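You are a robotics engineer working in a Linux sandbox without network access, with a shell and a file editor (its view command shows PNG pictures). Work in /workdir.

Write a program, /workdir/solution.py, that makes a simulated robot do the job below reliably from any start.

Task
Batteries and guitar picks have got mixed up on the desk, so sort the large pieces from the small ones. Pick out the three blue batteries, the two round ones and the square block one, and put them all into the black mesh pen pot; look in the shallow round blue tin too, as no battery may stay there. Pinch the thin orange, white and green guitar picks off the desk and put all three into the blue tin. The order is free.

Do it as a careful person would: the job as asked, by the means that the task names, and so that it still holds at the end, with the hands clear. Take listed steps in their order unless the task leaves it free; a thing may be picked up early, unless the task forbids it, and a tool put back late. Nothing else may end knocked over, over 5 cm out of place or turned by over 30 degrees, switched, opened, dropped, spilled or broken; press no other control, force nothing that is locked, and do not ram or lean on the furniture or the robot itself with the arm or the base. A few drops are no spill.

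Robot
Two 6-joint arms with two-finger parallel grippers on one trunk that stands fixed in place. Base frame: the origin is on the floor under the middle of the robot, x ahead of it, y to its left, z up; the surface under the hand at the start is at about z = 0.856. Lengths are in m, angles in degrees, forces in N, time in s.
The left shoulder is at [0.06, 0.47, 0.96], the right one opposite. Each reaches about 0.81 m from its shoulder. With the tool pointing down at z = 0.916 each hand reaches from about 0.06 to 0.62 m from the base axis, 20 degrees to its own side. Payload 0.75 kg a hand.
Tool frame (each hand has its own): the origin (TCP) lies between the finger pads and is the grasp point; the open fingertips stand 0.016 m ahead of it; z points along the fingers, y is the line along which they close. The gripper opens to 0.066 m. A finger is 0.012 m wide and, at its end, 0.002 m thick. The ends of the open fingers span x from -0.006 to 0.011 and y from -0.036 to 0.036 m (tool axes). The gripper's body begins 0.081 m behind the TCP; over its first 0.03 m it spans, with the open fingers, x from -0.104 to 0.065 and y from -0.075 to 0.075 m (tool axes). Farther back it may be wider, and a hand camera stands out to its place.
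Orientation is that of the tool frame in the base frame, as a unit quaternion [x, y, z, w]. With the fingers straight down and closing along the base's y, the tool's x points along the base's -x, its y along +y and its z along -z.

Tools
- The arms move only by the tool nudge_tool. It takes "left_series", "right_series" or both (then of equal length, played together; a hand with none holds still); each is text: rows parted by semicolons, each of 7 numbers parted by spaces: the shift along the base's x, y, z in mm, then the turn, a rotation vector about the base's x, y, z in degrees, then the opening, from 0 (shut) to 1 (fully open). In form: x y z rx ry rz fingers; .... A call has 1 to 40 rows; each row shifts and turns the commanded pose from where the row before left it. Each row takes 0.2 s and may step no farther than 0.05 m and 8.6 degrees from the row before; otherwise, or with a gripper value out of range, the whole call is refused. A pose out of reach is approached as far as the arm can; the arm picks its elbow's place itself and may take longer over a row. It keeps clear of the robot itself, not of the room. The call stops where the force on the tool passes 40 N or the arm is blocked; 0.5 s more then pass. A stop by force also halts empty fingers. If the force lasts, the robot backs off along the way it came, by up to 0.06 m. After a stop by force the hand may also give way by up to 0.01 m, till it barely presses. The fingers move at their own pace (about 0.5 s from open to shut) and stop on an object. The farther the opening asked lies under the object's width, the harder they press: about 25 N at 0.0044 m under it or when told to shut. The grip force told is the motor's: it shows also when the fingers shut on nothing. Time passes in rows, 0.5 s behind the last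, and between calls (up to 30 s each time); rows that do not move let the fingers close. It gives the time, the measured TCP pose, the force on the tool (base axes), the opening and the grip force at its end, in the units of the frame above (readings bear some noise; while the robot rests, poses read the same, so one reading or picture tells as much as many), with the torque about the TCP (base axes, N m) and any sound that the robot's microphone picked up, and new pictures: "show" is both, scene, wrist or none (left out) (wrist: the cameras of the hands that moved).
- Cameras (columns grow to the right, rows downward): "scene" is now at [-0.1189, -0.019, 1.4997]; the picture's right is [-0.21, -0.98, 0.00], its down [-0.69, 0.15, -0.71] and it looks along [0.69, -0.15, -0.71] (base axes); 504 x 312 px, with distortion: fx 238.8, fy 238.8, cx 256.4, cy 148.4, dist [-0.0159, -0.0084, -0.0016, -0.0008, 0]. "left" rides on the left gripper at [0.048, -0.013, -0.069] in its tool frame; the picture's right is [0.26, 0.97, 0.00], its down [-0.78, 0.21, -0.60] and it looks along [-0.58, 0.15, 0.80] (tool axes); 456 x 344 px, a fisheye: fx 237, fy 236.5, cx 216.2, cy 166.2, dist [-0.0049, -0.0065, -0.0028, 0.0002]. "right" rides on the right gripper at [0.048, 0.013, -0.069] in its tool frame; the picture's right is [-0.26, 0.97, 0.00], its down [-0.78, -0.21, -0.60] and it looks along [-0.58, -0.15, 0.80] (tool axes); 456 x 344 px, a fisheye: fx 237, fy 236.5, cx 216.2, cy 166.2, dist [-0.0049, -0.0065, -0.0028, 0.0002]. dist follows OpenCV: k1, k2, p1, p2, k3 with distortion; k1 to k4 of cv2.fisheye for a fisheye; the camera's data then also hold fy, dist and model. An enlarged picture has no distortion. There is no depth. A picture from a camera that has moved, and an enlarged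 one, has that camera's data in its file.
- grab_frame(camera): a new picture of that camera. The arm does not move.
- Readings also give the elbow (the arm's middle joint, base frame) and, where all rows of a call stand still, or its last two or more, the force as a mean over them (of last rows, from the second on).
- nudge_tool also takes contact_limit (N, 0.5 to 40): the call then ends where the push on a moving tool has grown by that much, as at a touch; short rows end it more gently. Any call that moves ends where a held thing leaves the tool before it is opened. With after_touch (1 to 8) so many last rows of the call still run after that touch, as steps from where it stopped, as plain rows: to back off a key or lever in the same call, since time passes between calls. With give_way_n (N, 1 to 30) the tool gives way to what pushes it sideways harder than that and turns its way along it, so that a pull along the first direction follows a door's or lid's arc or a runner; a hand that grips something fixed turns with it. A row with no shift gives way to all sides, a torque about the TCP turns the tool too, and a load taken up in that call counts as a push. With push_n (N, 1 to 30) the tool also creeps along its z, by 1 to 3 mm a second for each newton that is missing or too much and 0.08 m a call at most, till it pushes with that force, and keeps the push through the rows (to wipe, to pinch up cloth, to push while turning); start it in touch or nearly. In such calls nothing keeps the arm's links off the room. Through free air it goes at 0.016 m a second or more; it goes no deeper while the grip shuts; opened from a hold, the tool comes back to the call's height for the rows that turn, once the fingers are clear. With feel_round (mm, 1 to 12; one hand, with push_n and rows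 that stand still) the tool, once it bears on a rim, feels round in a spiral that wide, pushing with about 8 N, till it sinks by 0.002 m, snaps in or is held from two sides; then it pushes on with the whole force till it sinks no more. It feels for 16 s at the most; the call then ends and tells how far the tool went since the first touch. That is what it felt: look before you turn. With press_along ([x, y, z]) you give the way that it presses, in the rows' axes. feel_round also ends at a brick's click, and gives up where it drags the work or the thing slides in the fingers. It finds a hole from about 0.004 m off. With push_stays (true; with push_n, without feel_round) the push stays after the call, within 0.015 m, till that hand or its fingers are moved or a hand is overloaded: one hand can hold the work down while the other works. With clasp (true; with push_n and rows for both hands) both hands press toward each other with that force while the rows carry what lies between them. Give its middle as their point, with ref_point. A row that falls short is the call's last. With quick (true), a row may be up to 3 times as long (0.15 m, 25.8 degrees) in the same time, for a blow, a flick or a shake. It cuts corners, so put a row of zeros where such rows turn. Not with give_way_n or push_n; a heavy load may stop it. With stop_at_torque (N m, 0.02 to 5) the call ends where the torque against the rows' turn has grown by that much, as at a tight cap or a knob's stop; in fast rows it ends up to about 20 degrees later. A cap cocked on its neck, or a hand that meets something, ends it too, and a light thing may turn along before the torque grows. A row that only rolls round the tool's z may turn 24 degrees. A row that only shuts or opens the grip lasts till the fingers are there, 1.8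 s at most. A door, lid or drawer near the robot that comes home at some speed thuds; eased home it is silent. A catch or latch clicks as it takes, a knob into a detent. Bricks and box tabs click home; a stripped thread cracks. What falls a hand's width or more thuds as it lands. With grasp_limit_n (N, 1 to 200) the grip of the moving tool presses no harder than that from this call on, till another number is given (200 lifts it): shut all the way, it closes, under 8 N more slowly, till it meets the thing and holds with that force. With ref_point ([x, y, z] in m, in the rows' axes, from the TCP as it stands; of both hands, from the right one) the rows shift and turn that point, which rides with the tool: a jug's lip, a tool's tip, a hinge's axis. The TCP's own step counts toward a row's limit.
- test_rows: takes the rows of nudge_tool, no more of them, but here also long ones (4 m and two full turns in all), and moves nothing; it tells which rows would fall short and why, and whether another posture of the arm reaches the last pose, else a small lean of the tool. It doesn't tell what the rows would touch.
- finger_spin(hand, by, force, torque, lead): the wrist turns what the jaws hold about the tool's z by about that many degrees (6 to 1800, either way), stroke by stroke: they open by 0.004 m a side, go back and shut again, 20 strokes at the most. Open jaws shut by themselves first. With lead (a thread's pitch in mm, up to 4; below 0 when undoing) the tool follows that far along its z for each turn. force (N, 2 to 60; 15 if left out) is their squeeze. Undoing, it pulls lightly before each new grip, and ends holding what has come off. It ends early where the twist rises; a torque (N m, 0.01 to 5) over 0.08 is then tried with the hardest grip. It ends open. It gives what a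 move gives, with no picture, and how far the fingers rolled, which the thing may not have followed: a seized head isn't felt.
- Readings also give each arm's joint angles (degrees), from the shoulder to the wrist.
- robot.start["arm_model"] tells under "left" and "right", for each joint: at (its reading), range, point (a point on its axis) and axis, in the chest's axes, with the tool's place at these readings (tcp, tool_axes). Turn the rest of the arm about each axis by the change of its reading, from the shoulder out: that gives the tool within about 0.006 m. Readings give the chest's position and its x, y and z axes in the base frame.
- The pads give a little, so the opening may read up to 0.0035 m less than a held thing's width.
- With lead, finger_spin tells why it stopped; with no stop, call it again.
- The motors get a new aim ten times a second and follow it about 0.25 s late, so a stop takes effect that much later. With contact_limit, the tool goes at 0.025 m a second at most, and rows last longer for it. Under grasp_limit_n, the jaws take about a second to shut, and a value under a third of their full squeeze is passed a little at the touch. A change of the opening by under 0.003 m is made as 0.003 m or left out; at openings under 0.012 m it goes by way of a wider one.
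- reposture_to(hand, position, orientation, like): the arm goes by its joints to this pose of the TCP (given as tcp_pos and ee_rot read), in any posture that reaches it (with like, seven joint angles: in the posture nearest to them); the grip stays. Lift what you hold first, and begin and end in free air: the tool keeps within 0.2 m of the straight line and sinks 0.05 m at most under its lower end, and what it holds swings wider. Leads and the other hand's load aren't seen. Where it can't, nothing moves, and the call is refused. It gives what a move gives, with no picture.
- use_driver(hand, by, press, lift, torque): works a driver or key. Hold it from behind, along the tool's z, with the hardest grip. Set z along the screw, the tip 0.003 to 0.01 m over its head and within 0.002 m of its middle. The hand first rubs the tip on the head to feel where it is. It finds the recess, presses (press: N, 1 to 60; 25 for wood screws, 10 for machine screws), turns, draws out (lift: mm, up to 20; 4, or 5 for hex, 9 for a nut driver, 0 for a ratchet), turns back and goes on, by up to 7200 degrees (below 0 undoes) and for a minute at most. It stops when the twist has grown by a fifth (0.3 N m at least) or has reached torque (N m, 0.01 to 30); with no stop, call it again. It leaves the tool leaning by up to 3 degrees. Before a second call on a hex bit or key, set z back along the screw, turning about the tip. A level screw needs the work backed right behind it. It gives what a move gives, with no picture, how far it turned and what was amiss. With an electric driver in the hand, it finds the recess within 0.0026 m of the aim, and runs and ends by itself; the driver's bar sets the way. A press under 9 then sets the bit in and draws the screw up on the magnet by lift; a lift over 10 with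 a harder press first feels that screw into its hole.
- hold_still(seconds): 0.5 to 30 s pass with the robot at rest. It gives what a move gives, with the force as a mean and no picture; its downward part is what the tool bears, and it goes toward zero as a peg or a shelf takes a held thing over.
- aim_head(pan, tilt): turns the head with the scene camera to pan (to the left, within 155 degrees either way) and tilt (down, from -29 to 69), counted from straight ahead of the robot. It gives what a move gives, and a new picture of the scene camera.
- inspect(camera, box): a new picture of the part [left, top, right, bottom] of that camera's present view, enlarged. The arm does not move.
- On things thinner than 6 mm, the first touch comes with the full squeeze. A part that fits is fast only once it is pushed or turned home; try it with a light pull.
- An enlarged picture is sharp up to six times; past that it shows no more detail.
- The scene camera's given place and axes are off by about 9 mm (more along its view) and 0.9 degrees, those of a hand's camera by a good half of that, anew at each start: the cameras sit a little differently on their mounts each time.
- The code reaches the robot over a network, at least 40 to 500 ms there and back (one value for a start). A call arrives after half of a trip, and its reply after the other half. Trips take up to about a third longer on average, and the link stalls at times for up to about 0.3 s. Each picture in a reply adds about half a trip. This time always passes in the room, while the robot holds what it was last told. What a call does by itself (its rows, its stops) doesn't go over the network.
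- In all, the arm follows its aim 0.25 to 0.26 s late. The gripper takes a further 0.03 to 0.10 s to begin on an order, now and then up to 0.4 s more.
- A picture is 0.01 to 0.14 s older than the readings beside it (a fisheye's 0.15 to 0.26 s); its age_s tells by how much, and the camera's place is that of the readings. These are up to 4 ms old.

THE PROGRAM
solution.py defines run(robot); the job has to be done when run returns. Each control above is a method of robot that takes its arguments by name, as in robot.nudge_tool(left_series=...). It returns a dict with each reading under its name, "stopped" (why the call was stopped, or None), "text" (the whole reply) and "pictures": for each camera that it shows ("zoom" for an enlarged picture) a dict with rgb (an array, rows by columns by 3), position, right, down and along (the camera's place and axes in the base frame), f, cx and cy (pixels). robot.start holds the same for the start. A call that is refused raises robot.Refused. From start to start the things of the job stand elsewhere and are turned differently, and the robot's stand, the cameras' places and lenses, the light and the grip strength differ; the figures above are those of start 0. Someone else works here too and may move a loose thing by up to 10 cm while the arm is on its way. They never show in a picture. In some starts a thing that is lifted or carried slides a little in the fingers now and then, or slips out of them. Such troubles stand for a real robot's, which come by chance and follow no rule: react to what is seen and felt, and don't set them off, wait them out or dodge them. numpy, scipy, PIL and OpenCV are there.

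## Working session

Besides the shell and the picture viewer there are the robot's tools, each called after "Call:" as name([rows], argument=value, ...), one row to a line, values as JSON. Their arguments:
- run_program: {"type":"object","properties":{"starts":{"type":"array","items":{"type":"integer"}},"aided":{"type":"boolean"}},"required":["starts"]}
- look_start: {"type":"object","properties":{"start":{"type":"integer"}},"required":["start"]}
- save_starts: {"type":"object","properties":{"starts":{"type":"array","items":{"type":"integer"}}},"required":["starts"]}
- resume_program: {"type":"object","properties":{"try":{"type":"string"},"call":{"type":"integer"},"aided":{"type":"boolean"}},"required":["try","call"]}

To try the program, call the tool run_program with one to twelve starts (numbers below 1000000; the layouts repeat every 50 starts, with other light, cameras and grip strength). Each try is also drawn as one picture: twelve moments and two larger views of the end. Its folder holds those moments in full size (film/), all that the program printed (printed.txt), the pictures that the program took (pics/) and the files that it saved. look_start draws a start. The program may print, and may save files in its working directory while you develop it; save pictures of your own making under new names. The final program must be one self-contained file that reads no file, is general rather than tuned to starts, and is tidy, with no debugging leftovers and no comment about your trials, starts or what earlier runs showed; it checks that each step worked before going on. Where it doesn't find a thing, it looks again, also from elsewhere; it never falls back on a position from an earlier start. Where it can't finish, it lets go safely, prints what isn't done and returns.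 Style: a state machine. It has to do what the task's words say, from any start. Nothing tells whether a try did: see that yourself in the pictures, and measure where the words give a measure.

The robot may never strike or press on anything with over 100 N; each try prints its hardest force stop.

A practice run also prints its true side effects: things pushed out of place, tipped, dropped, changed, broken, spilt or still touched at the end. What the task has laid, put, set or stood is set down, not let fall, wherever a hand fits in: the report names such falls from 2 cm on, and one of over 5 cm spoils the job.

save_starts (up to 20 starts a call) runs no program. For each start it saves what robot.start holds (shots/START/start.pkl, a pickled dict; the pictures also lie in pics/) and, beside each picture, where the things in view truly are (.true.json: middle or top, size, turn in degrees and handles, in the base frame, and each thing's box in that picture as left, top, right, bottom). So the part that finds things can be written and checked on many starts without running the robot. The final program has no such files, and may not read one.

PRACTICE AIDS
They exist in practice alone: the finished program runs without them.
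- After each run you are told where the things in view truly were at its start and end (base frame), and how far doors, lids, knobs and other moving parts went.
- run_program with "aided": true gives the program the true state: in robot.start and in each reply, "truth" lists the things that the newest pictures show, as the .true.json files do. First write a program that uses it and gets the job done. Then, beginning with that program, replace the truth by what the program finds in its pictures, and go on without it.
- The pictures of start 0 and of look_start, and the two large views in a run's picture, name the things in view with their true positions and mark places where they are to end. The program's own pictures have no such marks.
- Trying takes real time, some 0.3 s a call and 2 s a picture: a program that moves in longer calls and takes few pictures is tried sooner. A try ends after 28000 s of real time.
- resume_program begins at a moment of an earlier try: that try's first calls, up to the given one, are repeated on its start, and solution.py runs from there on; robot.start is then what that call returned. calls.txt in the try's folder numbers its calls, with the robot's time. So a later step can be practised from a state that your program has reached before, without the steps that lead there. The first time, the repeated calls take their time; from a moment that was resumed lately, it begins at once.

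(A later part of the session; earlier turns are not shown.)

```bash
cd /workdir && ls && wc -l src/* && cat src/5_job.py
```

```text
dev
pics
runs
shots
solution.py
src
src_pinch
start0
  308 src/1_base.py
  285 src/2_things.py
  285 src/3_arm.py
  324 src/4_plan.py
  446 src/5_job.py
 1648 total
# ---------------------------------------------------------------------------------------------
# The job

PLANNED_STRETCH = 0.578     # of the arm, when planning from afar ...
FULL_STRETCH = 0.588        # ... and once the hand has been located on the spot
MOST_TRIES = {CELL: 14, BLOCK: 7} | dict.fromkeys(PICKS, 24)    # a slide counts as a try
MOST_TROUBLES = 16
LOOKOUTS = ((0.44, 0.06), (0.56, 0.14), (0.40, 0.28), (0.55, 0.28))     # for the left hand; mirrored for the right


class State(Enum):
    PREPARE = auto()        # map the desk and calibrate the hands
    SURVEY = auto()         # find the things with the head camera
    CHOOSE = auto()         # decide what to do next
    SEARCH = auto()         # look for missing things with a hand's camera
    APPROACH = auto()       # go over the chosen thing and see that all is still in place
    GRASP = auto()          # go down about a battery, shut the fingers and lift
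    SLIDE = auto()          # slide a pick one stroke on its way to the front edge
    PINCH = auto()          # take a pick by what it has over the edge, and lift
    CARRY = auto()          # go over the pot or the tin and see that it is still in place
    RELEASE = auto()        # lower the thing into it and let go
    SET_DOWN = auto()       # put a thing that cannot be delivered on the desk, for the other hand
    RECOVER = auto()        # get clear after trouble
    FINISH = auto()         # park and report
    DONE = auto()


class Job:
    def __init__(self, robot):
        self.robot = robot
        self.desk = DeskMap(robot)
        self.arms = [Arm(robot, side, self.desk) for side in ("left", "right")]
        self.pot = self.tin = None
        self.loose = []                 # things still to be moved
        self.spots = []                 # where picks lie in the tin
        self.delivered, self.tries, self.failed, self.alarms = Counter(), Counter(), Counter(), Counter()
        self.troubles = 0
        self.prepared = False
        self.surveyed = False           # nothing has been moved since the last survey
        self.lookouts, self.sought = [], None
        self.plan = self.release_plan = None

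    def run(self):
        state = State.PREPARE
        while state is not State.DONE:
            try:
                state = getattr(self, state.name.lower())()
            except (Trouble, self.robot.Refused, ValueError, cv2.error) as trouble:
                print("Trouble: %s." % trouble)
                self.troubles += 1
                state = State.RECOVER if self.troubles < 2 * MOST_TROUBLES else self.give_up()

    # What is known

    def things(self, without=None):
        return [thing for thing in (self.pot, self.tin, *self.loose) if thing not in (None, without)]

    def cup_for(self, kind):
        return self.pot if kind in BATTERIES else self.tin

    def missing(self):
        known = Counter(thing.kind for thing in self.things()) + self.delivered
        return [kind for kind in (POT, TIN, *BATTERIES, *PICKS) if known[kind] < kind.count]

    def recognise(self, view, kinds):
        """Add the things of these kinds that a view shows and that are not known yet."""
        if POT in kinds:
            self.pot = best_of(Finder(view, POT).search())
        if TIN in kinds:
            self.tin = best_of(Finder(view, TIN, self.pot).search())
        for thing in find_loose_things(view, [kind for kind in kinds if kind not in WALL], self.pot, self.tin):
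            if thing.kind in PICKS and thing.inside(self.tin):
                self.delivered[thing.kind] = 1
            elif not any(other.kind is thing.kind and other.apart(thing) < 0.02 for other in self.loose):
                self.loose.append(thing)
        for kind in (*BATTERIES, *PICKS):
            room = kind.count - sum(thing.kind is kind for thing in self.loose)
            self.delivered[kind] = max(min(self.delivered[kind], room), 0)

    def close_finder(self, view, kind):
        return Finder(view, kind, None if kind is TIN else self.pot, self.tin, shaded=True)

    def seen_again(self, thing, view, least_in_sight=0.4):
        """The thing as a hand's view shows it; as it was if the view cannot tell; None if it is gone.

        What has been taken for gone since the last delivery has to fit worse each time for that.
        """
        kind, finder = thing.kind, self.close_finder(view, thing.kind)
        if finder.in_sight(thing) < least_in_sight:
            return thing
        fit = finder.refit(thing)
        if fit.score < kind.again - 0.1 * self.alarms[kind]:
            self.alarms[kind] += 1
            return None
        if fit.score < kind.again:
            return thing
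        return steadied(thing, fit) if kind is CELL else fit

    def all_in_place(self, view, about):
        """Whether the tall things near a thing are still where they were."""
        return all(self.seen_again(other, view, 0.7) for other in self.things(about)
                   if other.apart(about) < 0.22 and other.kind not in PICKS)

    def block_as_it_lies(self, block, view):
        """One view can't tell a standing block from a lying one; a hand's and the head's together can."""
        near, far = self.close_finder(view, BLOCK), Finder(self.desk.view, BLOCK, self.pot, self.tin)
        return max(near.fits_at(block.place[:2]) + [block], key=lambda fit: near.rated(fit).score
                   + far.rated(fit).score + 0.05 * (fit.shape is BLOCK.shapes[0]))

    def pick_as_it_lies(self, pick, view):
        """A pick near where it is expected; its corners are much alike, so every turn is tried."""
        finder, xy = self.close_finder(view, pick.kind), pick.place[:2]
        places = [xy] + [seed for seed in finder.seeds() if 0.004 < distance(seed, xy) < 0.05][:2]
        expected, fit = finder.refit(pick), best_of(fit for place in places for fit in finder.fits_at(place))
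        return fit if fit.score > expected.score + 0.02 else expected

    def update(self, old, new):
        self.pot, self.tin = (new if cup is old else cup for cup in (self.pot, self.tin))
        self.loose = [new if thing is old else thing for thing in self.loose]

    # Plans

    def makes_do(self, pick):
        """After many tries, any corner of a pick and less of it over the edge will do."""
        return self.tries[pick.kind] > MOST_TRIES[pick.kind] / 2

    def stands_out(self, thing):
        """Whether a thing is a pick that is ready to be pinched."""
        edge = self.desk.edge
        return (thing.kind in PICKS and overhang(thing, edge) > (0.0055 if self.makes_do(thing) else 0.0072)
                and is_berth(edge.own(thing.place)[1], edge, self.things(thing)))

    def best_plan(self, thing, arms, limit):
        """The next step for a thing, by the hand that has it easiest; one that must hand it over comes last."""
        cup, others, plans = self.cup_for(thing.kind), self.things(thing), []
        for arm in arms:
            if thing.kind in BATTERIES:
                plan = plan_grasp(arm, thing, others, self.tin, self.failed, limit)
            elif self.stands_out(thing):
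                plan = plan_pinch(arm, thing, self.desk.edge)
            else:
                plan = plan_slide(arm, thing, slide_goals(thing, others, self.desk.edge, self.makes_do(thing)),
                                  others, limit)
            if plan is not None and plan.load is not None and len(arms) > 1:
                release = plan_release(arm, plan.load, plan.grip[1] if plan.grip else 0, cup,
                                       [other for other in others if other is not cup], self.spots, limit)
                plan = replace(plan, cost=plan.cost + (30 if release is None else release.cost))
            plans.append(plan)
        return min(filter(None, plans), key=lambda plan: plan.cost, default=None)

    def best_release(self, limit):
        arm, cup = self.plan.arm, self.cup_for(self.plan.about.kind)
        return cup and plan_release(arm, arm.load, arm.opening + 0.001, cup, self.things(cup), self.spots, limit)

    # Moves

    def travel(self, arm, goal, look=False):
        """Go through free air; an empty hand flies over everything, a load is kept low."""
        height = OVER_ALL if arm.load is None else CARRY_HEIGHT
        shun = self.pot if arm.load is not None and self.plan.about.kind in PICKS else None
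        return arm.swing(plan_route(arm, goal, self.things(), height, shun), look)

    def park(self, arms):
        for arm in arms:
            goal = Pose(np.array([0.35, 0.47 * arm.sign, 1.1]), DOWN)
            if distance(arm.pose().tip, goal.tip) > 0.06:
                self.travel(arm, goal)

    def make_room_for(self, arm):
        self.park(other for other in self.arms if other is not arm)

    def go_and_look(self, arm, x, y):
        """Look at the desk from over a spot, given for the left hand."""
        self.make_room_for(arm)
        tip = np.array([x, y * arm.sign, DESK + OVER_ALL])
        lean = np.interp(distance(tip[:2], arm.shoulder[:2]), (0.48, 0.62), (0, 25 * DEG))
        arm.set_opening(FULL_OPENING)
        return self.travel(arm, within_reach(arm, Pose(tip, tool_axes(0.6 * arm.heading_to(tip), lean))), look=True)

    def find_cups_again(self, arm):
        """Take the load out of the head camera's way, and find pot and tin anew."""
        tip = np.array([0.36, 0.27 * arm.sign, max(arm.pose().tip[2], DESK + 0.09)])
        self.travel(arm, Pose(tip, tool_axes(arm.heading_to(tip), 20 * DEG)))
        self.desk.photograph()
        self.recognise(self.desk.view, (POT, TIN))

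    def home_in(self, plan, heights):
        """Go down a plan's way, aiming anew at each height. Returns the plan, or None if its thing has moved."""
        for height in heights:
            thing = self.seen_again(plan.about, plan.arm.glide(plan.looking_from(height), look=True))
            if thing is None or thing.apart(plan.about) > 0.009:
                plan.arm.glide(plan.looking_from(plan.hover))
                return None
            self.update(plan.about, thing)
            plan = plan.aimed_at(thing)
        return plan

    def take_up(self, plan):
        self.plan, plan.arm.load = plan, plan.load
        self.loose.remove(plan.about)

    def let_go(self, plan):
        """Lower the load along the rest of a plan's way, open the fingers and draw them out."""
        arm = plan.arm
        arm.glide(plan.at(plan.hover), plan.at(0.4 * plan.hover))
        if arm.settle(plan.pose, 0.003) > 0.008:
            arm.glide(plan.at(plan.hover))
            raise Trouble("the load does not go down into its place")
        arm.load = None
        arm.work_fingers(plan.opening)
        arm.glide(plan.at(plan.hover))

    # States

    def prepare(self):
        self.park(self.arms)
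        self.desk.photograph()
        self.desk.learn()
        sightings = []
        for arm in self.arms:
            for x, y in ((0.38, 0.19), (0.35, 0.27), (0.42, 0.22), (0.33, 0.14), (0.46, 0.27)):
                self.go_and_look(arm, x, y)
                if arm.calibrate():
                    view = arm.look()
                    if arm.pairs is not None:
                        sightings.append((view, *arm.pairs))
                        break
            else:
                print("The %s hand's camera could not be calibrated." % arm.side)
        if sightings:
            self.desk.level(sightings)
        self.prepared = True
        return State.SURVEY

    def survey(self):
        self.park(self.arms)
        self.desk.photograph()
        self.desk.learn()
        self.loose = []
        self.recognise(self.desk.view, (POT, TIN, *BATTERIES, *PICKS))
        self.surveyed = True
        self.lookouts = list(product(self.arms, LOOKOUTS)) if self.missing() != self.sought else []
        return State.CHOOSE

    def choose(self):
        """The batteries come first, the one in the tin before all; then the picks, from the front."""
        to_seek = self.missing() if self.lookouts else []
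        if any(kind not in PICKS for kind in to_seek):
            return State.SEARCH
        for thing in sorted(self.loose, key=lambda thing: (thing.kind in PICKS, not thing.inside(self.tin),
                                                           thing.kind is BLOCK, thing.place[0])):
            if self.cup_for(thing.kind) is None or self.tries[thing.kind] >= MOST_TRIES[thing.kind]:
                continue
            self.plan = self.best_plan(thing, self.arms, PLANNED_STRETCH)
            if self.plan is None:
                continue
            self.make_room_for(self.plan.arm)
            if self.stands_out(thing):
                return State.PINCH
            on_the_spot = thing.kind in PICKS and distance(self.plan.arm.pose().tip, thing.place) < 0.06
            return State.SLIDE if on_the_spot else State.APPROACH
        if to_seek:
            return State.SEARCH
        return State.FINISH if self.surveyed else State.SURVEY

    def search(self):
        arm, (x, y) = self.lookouts.pop(0)
        view = self.go_and_look(arm, x, y)
        if arm.pairs is not None:
            self.recognise(view, self.missing())
        if not self.lookouts:
            self.sought = self.missing()
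        return State.CHOOSE

    def approach(self):
        arm, thing = self.plan.arm, self.plan.about
        self.tries[thing.kind] += 1
        arm.set_opening(self.plan.opening)
        view = self.travel(arm, self.plan.overhead(OVER_ALL), look=True)
        seen = self.seen_again(self.block_as_it_lies(thing, view) if thing.kind is BLOCK else thing, view)
        if seen is None or not self.all_in_place(view, thing):
            return State.SURVEY
        self.update(thing, seen)
        self.plan = None if self.stands_out(seen) else self.best_plan(seen, [arm], FULL_STRETCH)
        if self.plan is None:
            return State.CHOOSE
        return State.SLIDE if thing.kind in PICKS else State.GRASP

    def grasp(self):
        arm = self.plan.arm
        self.surveyed = False
        arm.set_opening(self.plan.opening)
        self.travel(arm, self.plan.at(HOVER + 0.02))
        plan = self.home_in(self.plan, (HOVER, 0.02, 0.008))
        if plan is None:
            return State.SURVEY
        if arm.settle(plan.pose, 0.002) < 0.005:
            arm.work_fingers(0)
            if abs(arm.opening + 0.001 - plan.grip[1]) < 0.004:
                self.take_up(plan)
                arm.glide(plan.at(HOVER))
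                return State.CARRY
            arm.work_fingers(plan.opening)
        print("The %s was not caught." % plan.about.kind.name)
        self.failed[plan.about.kind, plan.grip] += 1
        arm.glide(plan.at(HOVER))
        return State.SURVEY

    def slide(self):
        arm, kind = self.plan.arm, self.plan.about.kind
        self.surveyed = False
        self.tries[kind] += 1
        arm.set_opening(self.plan.opening)
        self.travel(arm, self.plan.at(self.plan.hover), look=True)
        plan = self.home_in(self.plan, (0.012,))
        if plan is None:
            return State.SURVEY
        end, stroke = plan.aimed_at(plan.goal), plan.goal.apart(plan.about)
        press = np.interp(stroke, (0.03, 0.08), (0.004, 0.0065)) + 0.0015 * min(self.failed[kind], 2)
        arm.set_opening(0.007)
        arm.glide(plan.at(0.005))
        arm.glide(plan.at(-press), end.at(-press), end.at(0.012), pace=0.005)
        arm.set_opening(0.04)
        view = arm.glide(end.at(plan.hover), look=True)
        pick = self.pick_as_it_lies(plan.goal, view)
        found = pick.score > kind.again + 0.1
        if not found or pick.apart(plan.about) < 0.3 * stroke:
            self.failed[kind] += 1
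        if not found or not self.all_in_place(view, plan.about):
            return State.SURVEY
        self.update(plan.about, pick)
        return State.CHOOSE

    def pinch(self):
        plan = self.plan
        arm, pick = plan.arm, plan.about
        self.surveyed = False
        self.tries[pick.kind] += 1
        above = Pose(plan.at(0.01).tip + UP * 0.06, plan.pose.axes)
        arm.set_opening(plan.opening)
        self.travel(arm, above, look=True)
        for height in (plan.hover, 0.0075):
            seen = self.seen_again(pick, arm.glide(plan.at(height), look=True))
            if seen is None or seen.apart(pick) > 0.005:
                arm.glide(plan.at(plan.hover), above)
                return State.SURVEY
        arm.settle(plan.pose, 0.001)
        arm.work_fingers(0)
        self.take_up(plan)
        view = arm.glide(*(Pose(plan.pose.tip + self.desk.edge.axes @ step, plan.pose.axes)
                           for step in ((0.01, 0, 0.015), (0.025, 0, 0.03))), look=True)
        if self.pick_as_it_lies(pick, view).score < pick.kind.least:
            return State.CARRY
        print("The %s was not caught." % pick.kind.name)
        arm.load = None
        return State.SURVEY

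    def carry(self):
        arm, kind = self.plan.arm, self.plan.about.kind
        for _ in range(3):
            plan = self.best_release(PLANNED_STRETCH) or self.best_release(FULL_STRETCH)
            if plan is None:
                break
            view = self.travel(arm, plan.overhead(OVER_ALL if kind in BATTERIES else CARRY_HEIGHT), look=True)
            cup = self.seen_again(plan.about, view, 0.25)
            if cup is None:
                self.find_cups_again(arm)
                continue
            self.update(plan.about, cup)
            self.release_plan = self.best_release(FULL_STRETCH)
            if self.release_plan is None:
                break
            return State.RELEASE
        return State.SET_DOWN

    def release(self):
        plan, kind = self.release_plan, self.plan.about.kind
        arm = plan.arm
        self.travel(arm, plan.looking_from(plan.hover + 0.01))
        plan = self.home_in(plan, (plan.hover,))
        if plan is None:
            self.find_cups_again(arm)
            raise Trouble("the %s has moved" % self.release_plan.about.kind.name)
        self.let_go(plan)
        self.alarms.clear()
        view = self.travel(arm, plan.overhead(OVER_ALL if kind in BATTERIES else 0.07), look=True)
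        if kind in BATTERIES:
            self.delivered[kind] += 1
            return State.CHOOSE if self.seen_again(self.pot, view) else State.SURVEY
        pick = best_of(fit for fit in Finder(view, kind, None, self.tin).search() if fit.inside(self.tin))
        if pick is None:
            return State.SURVEY
        self.delivered[kind] = 1
        self.spots.append(pick.place[:2])
        return State.CHOOSE

    def set_down(self):
        arm = self.plan.arm
        toward = np.array([0.34, -0.1 * arm.sign, DESK])
        plan = plan_set_down(self.plan, arm.opening, toward, self.things(), PLANNED_STRETCH)
        if plan is None:
            raise Trouble("there is no place to set the %s down" % self.plan.about.kind.name)
        self.travel(arm, plan.at(plan.hover + 0.02), look=True)
        arm.glide(plan.at(plan.hover), look=True)
        self.let_go(plan)
        return State.SURVEY

    def recover(self):
        self.surveyed = False
        for arm in self.arms:
            if arm.pose().tip[2] < DESK + OVER_ALL:
                arm.swing([arm.lifted(arm.joints(arm.pose()), (4 if arm.load is None else 2) * DEG)])
        if any(arm.load is not None for arm in self.arms):
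            return State.CARRY if self.troubles < MOST_TROUBLES else State.SET_DOWN
        if self.troubles >= MOST_TROUBLES:
            return State.FINISH
        return State.SURVEY if self.prepared else State.PREPARE

    def finish(self):
        self.park(self.arms)
        self.report()
        return State.DONE

    def give_up(self):
        """When the arms can no longer be moved as wanted: let go and report."""
        for arm in self.arms:
            if arm.load is not None:
                arm.load = None
                try:
                    arm.work_fingers(arm.opening + 0.012)
                except (Trouble, self.robot.Refused):
                    print("The %s hand could not let go." % arm.side)
        self.report()
        return State.DONE

    def report(self):
        undone = [kind for kind in (*BATTERIES, *PICKS) if self.delivered[kind] < kind.count]
        for kind in undone:
            print("Not done: %d %s not seen to go into the %s." % (
                kind.count - self.delivered[kind], kind.name, (POT if kind in BATTERIES else TIN).name))
        if not undone:
            print("The batteries are in the pen pot and the picks are in the tin.")


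def run(robot):
    Job(robot).run()
```

```bash
cd /workdir && cat src/2_things.py
```

```text
# ---------------------------------------------------------------------------------------------
# The things of the job, and finding them in a view

@dataclass(frozen=True, eq=False)
class Shape:
    """One way that a thing can rest, in its own frame, which has its origin under its middle."""

    faces: tuple             # corners of each convex part that bears the thing's colour
    body: np.ndarray         # corners of all that it may take up
    half: tuple              # seen from above it fits in this rectangle ...
    radius: float            # ... grown by this radius
    yaws: int = 1            # steps of 15 degrees until it looks the same again
    grips: tuple = ()        # (direction to close along, width there, cost)
    grip_height: float = 0.0

    @property
    def height(self):
        return self.body[:, 2].max()


def ring(radius, count=32):
    angles = np.linspace(0, 2 * math.pi, count, endpoint=False)
    return radius * np.stack([np.cos(angles), np.sin(angles)], 1)


def prism(outline, *heights):
    return np.array([(x, y, z) for x, y in outline for z in heights])


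def cup_shape(radius, *bands):
    """A cup is known by the solid bands of its wall, each given by its lower and upper height."""
    return Shape(tuple(prism(ring(radius), *band) for band in bands), prism(ring(radius), 0, bands[-1][1]),
                 (0, 0), radius)


def cell_shape():
    """A round battery is known by its blue sleeve; its bare cap may be at either end."""
    def rod(length):
        return prism(ring(0.007, 16) + (0, 0.007), -length / 2, length / 2)[:, [2, 0, 1]]

    return Shape((rod(0.037),), rod(0.060), (0.023, 0), 0.007, 12, ((90 * DEG, 0.014, 0),), 0.0035)


def block_shape(length, width, height, grip_height):
    outline = np.array(list(product((-0.5, 0.5), repeat=2))) * (length, width)
    grips = ((90 * DEG, width, 0), (0, length, 0.5 if length < 0.03 else 6))
    return Shape((prism(outline, 0, height),), prism(outline * 1.05, 0, height + 0.003),
                 (length / 2, width / 2), 0.001, 12, grips, grip_height)


def pick_shape(side):
    """A pick on one side (1) or the other (-1), with its point along x."""
    radii = np.array([17.5, 13.9, 11.2, 9.8, 9.3, 9.4, 10.4, 12.3, 15.0, 15.3, 13.8, 12.3,
                      11.6, 12.0, 12.7, 13.1, 13.3, 12.8, 11.9, 11.0, 10.6, 11.0, 12.1, 14.7]) / 1000
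    corners = prism(ring(1, 24) * radii[:, None] * (1, side), 0, 0.0012)
    return Shape((corners,), corners, (0, 0), 0.015, 24)


@dataclass(frozen=True, eq=False)
class Kind:
    name: str
    shapes: tuple
    colour: Callable         # a measure made of red, green and blue ...
    level: float             # ... that is over this on the thing
    step: float              # ... and lower by this much or more around it
    spot: tuple              # size and height of the patch that stands out most
    slack: float             # how far that patch may be off the thing's middle
    least: float             # the score that counts as found ...
    again: float             # ... and as still there, in a hand's view
    plain: bool = False      # it has one even colour
    count: int = 1


def darkness(red, green, blue):
    """High on what is dark and solid; a mesh's wires are too thin to count."""
    return -np.log(cv2.morphologyEx(red + green + blue, cv2.MORPH_CLOSE, np.ones((3, 3))) + 40)


def tealness(red, green, blue):
    return (green + blue - 2 * red) / (green + blue + 30)


def blueness(red, green, blue):
    """High on the batteries' blue, but not on the tin's, which is greener."""
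    return (blue - np.maximum(red, green) - 0.5 * np.abs(green - red)) / (np.maximum(blue, red) + 25)


def pick_kind(name, colour, level, step):
    return Kind(name + " pick", (pick_shape(-1), pick_shape(1)), colour, level, step, (0.004, 0), 0.006, 0.7, 0.5,
                plain=True)


POT = Kind("pen pot", (cup_shape(0.040, (0, 0.01), (0.089, 0.0965)),),
           darkness, -6.0, 0.12, (0.016, 0.01), 0.008, 0.6, 0.55)
TIN = Kind("tin", (cup_shape(0.040, (0, 0.022)),), tealness, 0.2, 0.25, (0.02, 0.011), 0.008, 0.6, 0.45)
CELL = Kind("round battery", (cell_shape(),), blueness, 0.08, 0.15, (0.007, 0.007), 0.014, 0.6, 0.25, count=2)
BLOCK = Kind("block battery", (block_shape(0.026, 0.017, 0.045, 0.028), block_shape(0.045, 0.026, 0.017, 0.005),
                               block_shape(0.045, 0.017, 0.026, 0.008)),
             blueness, 0.1, 0.15, (0.011, 0.018), 0.02, 0.7, 0.5)
BATTERIES = (CELL, BLOCK)
ORANGE = pick_kind("orange", lambda red, green, blue: 0.7 * red + 0.3 * green - blue, 50, 35)
GREEN = pick_kind("green", lambda red, green, blue: green - np.maximum(red, blue), 30, 40)
WHITE = pick_kind("white", lambda red, green, blue: np.minimum(blue, red + 15), 80, 16)
PICKS = (ORANGE, GREEN, WHITE)
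WALL = {POT: 0.005, TIN: 0.002}
TIN_FLOOR = DESK + 0.004


@dataclass(frozen=True, eq=False)
class Thing:
    kind: Kind
    shape: Shape
    place: np.ndarray        # under its middle
    yaw: float = 0.0
    score: float = 0.0

    def placed(self, points):
        return points @ rotation(UP * self.yaw).T + self.place

    def body(self):
        return self.placed(self.shape.body)

    def apart(self, other):
        return distance(self.place[:2], other.place[:2])

    def inside(self, cup):
        return cup is not None and self.apart(cup) < cup.shape.radius


def best_of(things):
    return max(things, key=lambda thing: thing.score, default=None)


def outline_of(pixels):
    """Evenly spaced points on the convex hull of some pixels, and the outward normals there."""
    hull = cv2.convexHull(pixels.astype(np.float32))[:, 0]
    sides = np.roll(hull, -1, 0) - hull
    lengths = np.hypot(*sides.T) + 1e-6
    ends = np.cumsum(lengths)
    stops = (np.arange(48) + 0.5) / 48 * ends[-1]
    side = np.searchsorted(ends, stops)
    along = sides[side] / lengths[side, None]
    return hull[side] + along * (stops - ends[side] + lengths[side])[:, None], along[:, ::-1] * (1, -1)


class Finder:
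    """Fits things of one kind to a view by the step in colour along their outline."""

    SEED_PITCH = 0.002
    SEED_POINTS = Grid((0.27, -0.45), (235, 440), SEED_PITCH).points()

    def __init__(self, view, kind, pot=None, tin=None, shaded=False):
        self.view, self.kind, self.tin = view, kind, tin
        self.level = kind.level - shaded * kind.step
        self.colour = blur(kind.colour(*cv2.split(view.rgb)), 0.6)
        self.colour[~view.clear | (view.band & (kind is WHITE))] = np.nan
        self.image = self.colour.copy()
        if pot is not None and kind is not POT:
            self.image[view.silhouette(pot.body(), 1)] = np.nan

    def probes(self, thing):
        """Pixels on three rings (well inside, inside and outside the outline), and pixels per metre."""
        outlines = [outline_of(self.view.project(thing.placed(face))) for face in thing.shape.faces]
        edge, outward = np.concatenate(outlines, axis=1)
        depth = self.view.eye - thing.place
        scale = self.view.focal[0] / (depth[2] if self.view.bend is None else np.linalg.norm(depth))
        outward *= max(1.4, 0.0012 * scale)
        return np.concatenate([edge - 2.5 * outward, edge - outward, edge + outward]), scale

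    def rate(self, probes):
        """For each row of probes: near 1 on the thing, near 0 elsewhere or where most of it is hidden."""
        kind = self.kind
        deep, inside, outside = np.split(sample(self.image, probes), 3, axis=1)
        marks = np.tanh((inside - outside - 1.5 * kind.plain * np.abs(inside - deep)) / kind.step)
        seen = np.maximum(np.isfinite(marks).sum(1), 0.42 * marks.shape[1])
        return np.nansum(marks, 1) / seen * np.minimum(2 * (deep > self.level).sum(1) / seen, 1)

    def rated(self, thing):
        return replace(thing, score=float(self.rate(self.probes(thing)[0][None])[0]))

    def in_sight(self, thing):
        """The share of the thing's outline that the view can show."""
        return np.isfinite(sample(self.image, self.probes(thing)[0][None])).mean()

    def moved(self, thing, xy, yaw):
        in_tin = self.tin is not None and self.kind not in WALL and distance(xy, self.tin.place[:2]) < 0.036
        return replace(thing, place=np.append(xy, TIN_FLOOR if in_tin else DESK), yaw=yaw)

    def slide(self, thing, slack):
        """The best place within the slack, without turning the thing."""
        probes, scale = self.probes(thing)
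        steps = np.arange(-slack, slack + 1e-6, 0.001 if thing.shape.yaws == 1 else 0.002) * scale
        shifts = np.stack(np.meshgrid(steps, steps), -1).reshape(-1, 1, 2)
        scores = self.rate(probes + shifts)
        middle = thing.place + UP * thing.shape.height / 2
        place = self.view.on_level(self.view.project(middle) + shifts[scores.argmax(), 0], middle[2])
        return replace(self.moved(thing, place[:2], thing.yaw), score=scores.max())

    def polish(self, thing):
        best = self.rated(thing)
        moves = np.concatenate([np.eye(3), -np.eye(3)]) * (1, 1, 60)
        for step in (0.002, 0.001, 0.0005, 0.00025):
            for _ in range(6):
                better = best_of(self.rated(self.moved(best, best.place[:2] + move[:2], best.yaw + move[2]))
                                 for move in moves * step if best.shape.yaws > 1 or not move[2])
                if better.score <= best.score:
                    break
                best = better
        return best

    def refit(self, thing):
        """The thing again, close to where it is taken to be."""
        return best_of([self.polish(thing), self.polish(self.slide(thing, 0.008))])

    def fits_at(self, xy):
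        """For each shape of the kind, the best fit about a place."""
        fits = []
        for shape in self.kind.shapes:
            offsets = list(product(np.linspace(-0.032, 0.032, 5), repeat=2)) if shape.yaws == 1 else [(0, 0)]
            rough = [self.slide(self.moved(Thing(self.kind, shape, None), np.add(xy, offset), k * 15 * DEG),
                                self.kind.slack) for offset in offsets for k in range(shape.yaws)]
            rough.sort(key=lambda fit: -fit.score)
            fits.append(best_of(map(self.polish, rough[:6 if shape.yaws == 1 else 2])))
        return fits

    def seeds(self):
        """The places where the kind's colour stands out most."""
        view, kind, points = self.view, self.kind, self.SEED_POINTS
        plan = sample(self.image, view.project(points))
        valid = np.isfinite(plan) & (np.linalg.norm(points - view.eye, axis=2) < 3 * (view.eye[2] - DESK))
        plan = np.where(valid, np.maximum(plan, kind.level), np.float32(kind.level))
        sigma = kind.spot[0] / self.SEED_PITCH
        mean, around = blur(plan, sigma), blur(plan, 3 * sigma)
        if kind.plain:
            stands_out = mean - 0.4 * around - 2 * np.sqrt(np.maximum(blur(plan ** 2, sigma) - mean ** 2, 0))
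        else:
            stands_out = mean - around
        peaks = stands_out == cv2.dilate(stands_out, np.ones((int(4 * sigma) | 1,) * 2))
        peaks &= valid & (mean > kind.level + 0.03 * kind.step)
        best = points[peaks][np.argsort(-stands_out[peaks])[:10]]
        return meet_level(view.eye, best - view.eye, DESK + kind.spot[1])[:, :2]

    def is_cable(self, thing):
        """Whether a fit lies on a blue cable or its plug: little of it is blue, or a thin line runs on."""
        covered = self.image[self.view.silhouette(thing.placed(thing.shape.faces[0]), 0)]
        if (covered > self.kind.level).sum() < 0.3 * covered.size:
            return True
        for end in (-1, 1):
            along, across = np.meshgrid(np.linspace(0.026, 0.046, 11), np.linspace(-0.01, 0.01, 21))
            points = thing.placed(np.stack([end * along, across, np.full_like(along, 0.004)], -1))
            widths = (sample(self.colour, self.view.project(points)) > self.kind.level).sum(0)
            if thing.kind is CELL and ((widths > 0) & (widths < 11)).mean() > 0.7:
                return True
        return False

    def search(self):
        """All good fits of the kind in the view."""
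        fits = [fit for xy in self.seeds() for fit in self.fits_at(xy) if fit.score > self.kind.least]
        return [fit for fit in fits if not (self.kind in BATTERIES and self.is_cable(fit))]


def steadied(cell, fit):
    """A round battery's place after a new fit; a hand sees it end on, so the fit says little along it."""
    axes = rotation(UP * cell.yaw)
    shift = (fit.place - cell.place) @ axes
    if abs(shift[0]) > 0.016 or abs(shift[1]) > 0.004:
        return fit
    return replace(fit, place=cell.place + axes @ (shift * (0.1, 0.5, 1)), yaw=0.7 * cell.yaw + 0.3 * fit.yaw)


def find_loose_things(view, kinds, pot, tin):
    """The batteries and picks of these kinds that a view shows outside the pot, each spot taken once."""
    def merit(fit):
        return fit.score + 0.12 * (fit.shape is BLOCK.shapes[0])

    found = []
    for fit in sorted((fit for kind in kinds for fit in Finder(view, kind, pot, tin).search()), key=merit)[::-1]:
        middle = np.round(view.project(fit.body().mean(0))).astype(int)
        column, row = np.clip(middle, 0, np.array(view.clear.shape[::-1]) - 1)
        taken = any(view.silhouette(other.placed(other.shape.faces[0]), 2)[row, column] for other in found)
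        if not taken and not fit.inside(pot) and sum(other.kind is fit.kind for other in found) < fit.kind.count:
            found.append(fit)
    return found
```

```bash
cd /workdir && cat src/1_base.py
```

```text
"""Sort the batteries into the pen pot and the guitar picks into the tin.

The head camera's enlarged pictures are merged into a map of the desk, and the things are found
on it by fitting their outlines. The arms' readings are too far off for such small things, so each
hand finds its true pose by matching the desk's grain in its own camera against the map. A battery
is grasped from above. A pick is too thin for that: it is slid under the fingertips until its point
stands out over the desk's front edge, and is pinched there by its faces. A state machine
(class Job) fetches one thing after the other and checks every step.

Lengths are in metres and angles in radians. A hand's pose is the point between the ends of its
fingertips together with the tool's axes, both in the map's frame.
"""
import math
from collections import Counter
from dataclasses import dataclass, replace
from enum import Enum, auto
from itertools import product
from typing import Callable, NamedTuple

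import cv2
import numpy as np
from scipy.optimize import least_squares
from scipy.spatial.transform import Rotation

DEG = math.pi / 180
DESK = 0.856
UP = np.array([0.0, 0.0, 1.0])


# ---------------------------------------------------------------------------------------------
# Geometry and pictures

def rotation(vector):
    return cv2.Rodrigues(np.asarray(vector, float))[0]


def rotation_vector(matrix):
    return Rotation.from_matrix(matrix).as_rotvec()


def wrapped(angle):
    return (angle + math.pi) % (2 * math.pi) - math.pi


def distance(a, b):
    return float(np.linalg.norm(np.subtract(a, b)))


def blur(image, sigma):
    return cv2.GaussianBlur(image, (0, 0), sigma)


def sample(image, pixels, outside=np.nan):
    """The image's values at an array (rows, columns, 2) of pixel positions."""
    return cv2.remap(image, pixels.astype(np.float32), None, cv2.INTER_LINEAR, borderValue=(outside,) * 3)


class Pose(NamedTuple):
    tip: np.ndarray
    axes: np.ndarray

    def placed(self, points):
        return points @ self.axes.T + self.tip

    def own(self, points):
        return (points - self.tip) @ self.axes


class View:
    """A picture with its camera's pose and lens (pinhole, or fisheye where `bend` is given)."""

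    def __init__(self, rgb, eye, axes, focal, centre, bend=None):
        self.rgb = rgb.astype(np.float32)
        self.eye, self.axes = np.array(eye, float), axes
        self.focal, self.centre, self.bend = np.array(focal), np.array(centre), bend
        self.clear = np.ones(rgb.shape[:2], bool)       # where it shows the room
        self.band = np.zeros(rgb.shape[:2], bool)       # where it shows the white band under the desk's edge

    @classmethod
    def of(cls, picture):
        u, _, vt = np.linalg.svd(np.stack([picture["right"], picture["down"], picture["along"]], 1))
        bend = picture["dist"] if picture.get("model") == "fisheye" else None
        return cls(picture["rgb"], picture["position"], u @ vt, (picture["f"], picture.get("fy", picture["f"])),
                   (picture["cx"], picture["cy"]), bend)

    def stretch(self, angle):
        square = angle * angle
        return 1 + square * np.polyval(self.bend[::-1], square)

    def project(self, points):
        ray = (points - self.eye) @ self.axes
        if self.bend is None:
            return ray[..., :2] / np.maximum(ray[..., 2:], 1e-6) * self.focal + self.centre
        side = np.hypot(ray[..., :1], ray[..., 1:2]) + 1e-12
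        angle = np.minimum(np.arctan2(side, ray[..., 2:]), 1.5)
        return ray[..., :2] / side * angle * self.stretch(angle) * self.focal + self.centre

    def bearing(self, pixels):
        """Unit rays through pixels, in the camera's axes."""
        flat = (np.asarray(pixels, float) - self.centre) / self.focal
        radius = np.linalg.norm(flat, axis=-1, keepdims=True) + 1e-12
        angle = np.arctan(radius)
        if self.bend is not None:
            for _ in range(6):
                angle = radius / self.stretch(angle)
        return np.concatenate([flat / radius * np.sin(angle), np.cos(angle)], -1)

    def on_level(self, pixels, z=DESK):
        return meet_level(self.eye, self.bearing(pixels) @ self.axes.T, z)

    def silhouette(self, points, margin):
        """Mask of the pixels that a convex body covers, grown by a margin in pixels."""
        mask = np.zeros(self.clear.shape, np.uint8)
        hull = cv2.convexHull(np.round(self.project(points)).astype(np.int32))
        cv2.fillConvexPoly(mask, hull, 1)
        cv2.polylines(mask, [hull], True, 1, 2 * margin + 1)
        return mask > 0


def meet_level(eye, rays, z=DESK):
    """Where rays from the eye meet a level plane below it."""
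    return eye + rays * (z - eye[2]) / np.minimum(rays[..., 2:], -0.02)


class Grid:
    """A raster on the desk; its rows run with x and its columns with y."""

    def __init__(self, corner, shape, pitch):
        self.corner, self.shape, self.pitch = np.array(corner), shape, pitch

    def place(self, cells):
        xy = self.corner + np.asarray(cells, float)[..., ::-1] * self.pitch
        return np.concatenate([xy, np.full(xy.shape[:-1] + (1,), DESK)], -1)

    def points(self):
        return self.place(np.stack(np.meshgrid(np.arange(self.shape[1]), np.arange(self.shape[0])), -1))

    def view(self, rgb, eye):
        """A picture on this raster, as the view of a camera at the eye that looks straight down."""
        axes = np.array([[0.0, 1, 0], [1, 0, 0], [0, 0, -1]])
        focal = (eye[2] - DESK) / self.pitch
        return View(rgb, eye, axes, (focal, focal), (eye[:2] - self.corner)[::-1] / self.pitch)


# ---------------------------------------------------------------------------------------------
# The map of the desk, and finding a hand's camera on it

def grain(gray, valid):
    """The fine pattern of a picture, freed from light and shadow."""
    weight = valid.astype(np.float32)

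    def smooth(image, sigma):
        return blur(image * weight, sigma) / np.maximum(blur(weight, sigma), 1e-3)

    level = np.log(np.where(valid, gray, 0) + 20)
    detail = (smooth(level, 0.8) - smooth(level, 5)) * weight
    return detail / np.sqrt(smooth(detail ** 2, 10) + 0.012 ** 2)


def peak_offset(before, peak, after):
    return (before - after) / (2 * (before - 2 * peak + after) - 1e-9)


class DeskMap:
    """The desk from above at a millimetre a cell, as the head camera sees it."""

    GRID = Grid((0.24, -0.47), (580, 940), 0.001)
    POINTS = GRID.points()

    def __init__(self, robot):
        self.robot = robot
        self.tilt = np.eye(3)
        self.scene = View.of(robot.aim_head(pan=0, tilt=45)["pictures"]["scene"])
        self.tiles = self.view = self.grain = self.known = None
        self.edge = None        # a frame on the front edge, with x into the desk and y along the edge

    def photograph(self):
        corners = self.scene.project(np.array(list(product((0.255, 0.78), (-0.42, 0.40), (DESK,)))))
        low, high = corners.min(0), corners.max(0)
        size = (high - low) / (3, 2) + 10
        self.tiles = []
        for left, top in product(*(np.linspace(low[k], high[k] - size[k], 3 - k) for k in (0, 1))):
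            box = [float(edge) for edge in (left, top, left + size[0], top + size[1])]
            self.tiles.append(View.of(self.robot.inspect(camera="scene", box=box)["pictures"]["zoom"]))
        self.merge()

    def merge(self):
        total, weights = 0, 0
        eye = self.tiles[0].eye
        for tile in self.tiles:
            pixels = tile.project(eye + (self.POINTS - eye) @ self.tilt)
            inset = np.minimum(pixels, np.array(tile.clear.shape[::-1]) - 1 - pixels).min(-1)
            weight = np.clip(inset - 1, 0, 40).astype(np.float32)
            total, weights = total + sample(tile.rgb, pixels, 0) * weight[..., None], weights + weight
        self.view = self.GRID.view(total / np.maximum(weights, 1e-6)[..., None], eye)
        self.view.clear = weights > 0

    def learn(self):
        """Take the desk's front edge and its grain from the present map."""
        self.find_edge()
        self.known = self.view.clear & (self.edge.own(self.POINTS)[..., 0] > 0.001)
        self.grain = grain(self.view.rgb.mean(2), self.known)
        self.mark_band(self.view)

    def mark_band(self, view):
        for y in np.arange(-0.4, 0.4, 0.04):
            band = np.array(list(product((0,), (y, y + 0.04), (0, -0.02))))
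            view.band |= view.silhouette(self.edge.placed(band), 1)

    def find_edge(self):
        """Find the desk's front edge by the white band under it: first its lower border, then its upper one."""
        gray = np.where(self.view.clear, blur(self.view.rgb.mean(2), 0.6), np.nan)
        xs, ys = np.meshgrid(np.arange(0.245, 0.35, 0.00025), np.linspace(-0.25, 0.35, 150))

        def rises(slope):
            lines = np.stack([xs + slope * ys, ys, np.full_like(xs, DESK)], -1)
            return np.nan_to_num(np.gradient(sample(gray, self.view.project(lines)), axis=1))

        slope = max(np.linspace(-0.06, 0.06, 161), key=lambda slope: np.percentile(rises(slope), 25, axis=0).max())
        first = np.percentile(rises(slope), 25, axis=0).argmax() + 28
        steps = np.median(rises(slope), axis=0)[first:first + 40] ** 2
        weights = np.maximum(steps - steps.max() / 3, 0)
        x = xs[0, first:first + 40] @ weights / weights.sum()
        self.edge = Pose(np.array([x, 0, DESK]), rotation(UP * -math.atan(slope)))

    def match(self, view, search, half, count, least):
        """Pairs of a pixel of a hand's view and the place on the map that has the same grain."""
        centre = (view.eye[:2] + 0.05 * view.axes[:2, 2] - self.GRID.corner) / self.GRID.pitch
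        (top, left), (bottom, right) = np.clip([centre - 300, centre + 300], 0, self.GRID.shape).astype(int)
        points = self.POINTS[top:bottom, left:right]
        pixels = view.project(points)
        gray = sample(np.where(view.clear, blur(view.rgb.mean(2), 0.6), np.nan), pixels)
        footprint = ((points - view.eye) ** 2).sum(2) / (view.eye[2] - DESK) / view.focal[0]
        valid = np.isfinite(gray) & (footprint < 0.0035)
        pattern = grain(gray, valid)
        valid &= self.known[top:bottom, left:right]
        whole = cv2.erode(valid.astype(np.uint8), np.ones((2 * half + 1,) * 2, np.uint8), borderValue=0)
        cells = np.argwhere(whole[::10, ::10]) * 10
        seen, places = [], []
        for row, col in cells[np.linspace(0, len(cells) - 1, min(count, len(cells))).astype(int)]:
            patch = pattern[row - half:row + half + 1, col - half:col + half + 1]
            reach = half + search
            first_row, first_col = max(0, top + row - reach), max(0, left + col - reach)
            window = self.grain[first_row:top + row + reach + 1, first_col:left + col + reach + 1]
            scores = cv2.matchTemplate(window, patch, cv2.TM_CCOEFF_NORMED)
            _, best, _, (u, v) = cv2.minMaxLoc(scores)
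            if best > least and 0 < u < scores.shape[1] - 1 and 0 < v < scores.shape[0] - 1:
                seen.append(pixels[row, col])
                places.append((first_col + half + u + peak_offset(*scores[v, u - 1:u + 2]),
                               first_row + half + v + peak_offset(*scores[v - 1:v + 2, u])))
        return np.reshape(seen, (-1, 2)), self.GRID.place(np.reshape(places, (-1, 2)))

    @staticmethod
    def misfit(view, rays, places, change):
        """How far the rays land from their places once the view is turned and shifted."""
        axes = rotation(change[:3]) @ view.axes
        return (meet_level(view.eye + change[3:], rays @ axes.T) - places)[:, :2]

    def adjust(self, view, pixels, places, tolerance):
        """Move the view so that the pixels fall on their places; returns the errors left."""
        rays = view.bearing(pixels)

        def residuals(change):
            errors = self.misfit(view, rays, places, change).ravel() / tolerance
            return np.concatenate([errors, change[:3] / 0.1, change[3:] / 0.03])

        change = least_squares(residuals, np.zeros(6), loss="cauchy", x_scale=[1, 1, 1, 0.1, 0.1, 0.1]).x
        errors = np.linalg.norm(self.misfit(view, rays, places, change), axis=1)
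        view.axes, view.eye = rotation(change[:3]) @ view.axes, view.eye + change[3:]
        return errors

    def locate(self, view):
        """Correct the pose of a hand's view. Returns the matched pairs, or None if they are too few."""
        before = view.eye, view.axes
        pixels, places = self.match(view, search=45, half=18, count=120, least=0.35)
        if len(pixels) < 8:
            return None
        guess = view.on_level(pixels)
        warp, agree = cv2.findHomography(guess[:, :2] * 1000, places[:, :2] * 1000, cv2.RANSAC, 3.0, maxIters=3000)
        if warp is None:
            return None
        agree = agree.ravel() > 0
        self.adjust(view, pixels[agree], places[agree], 0.004)
        for search in (8, 4):
            pixels, places = self.match(view, search, half=12, count=250, least=0.45)
            good = self.adjust(view, pixels, places, 0.001) < 0.0015
            if good.sum() < 20 or good.mean() < 0.5:
                view.eye, view.axes = before
                return None
        return pixels[good], places[good]

    def level(self, sightings):
        """Find the head camera's error in tilt from located hand views, as (view, pixels, places)."""
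        eye = self.view.eye
        rays = [view.bearing(pixels) for view, pixels, _ in sightings]

        def residuals(x):
            tilt = rotation([x[0], x[1], 0])
            return 1000 * np.concatenate([
                self.misfit(view, ray, meet_level(eye, (places - eye) @ tilt.T), change).ravel()
                for (view, _, places), ray, change in zip(sightings, rays, x[2:].reshape(-1, 6))])

        x = least_squares(residuals, np.zeros(2 + 6 * len(rays)), loss="cauchy", f_scale=0.5, x_scale="jac").x
        self.tilt = rotation([x[0], x[1], 0]) @ self.tilt
        self.merge()
        self.learn()
```

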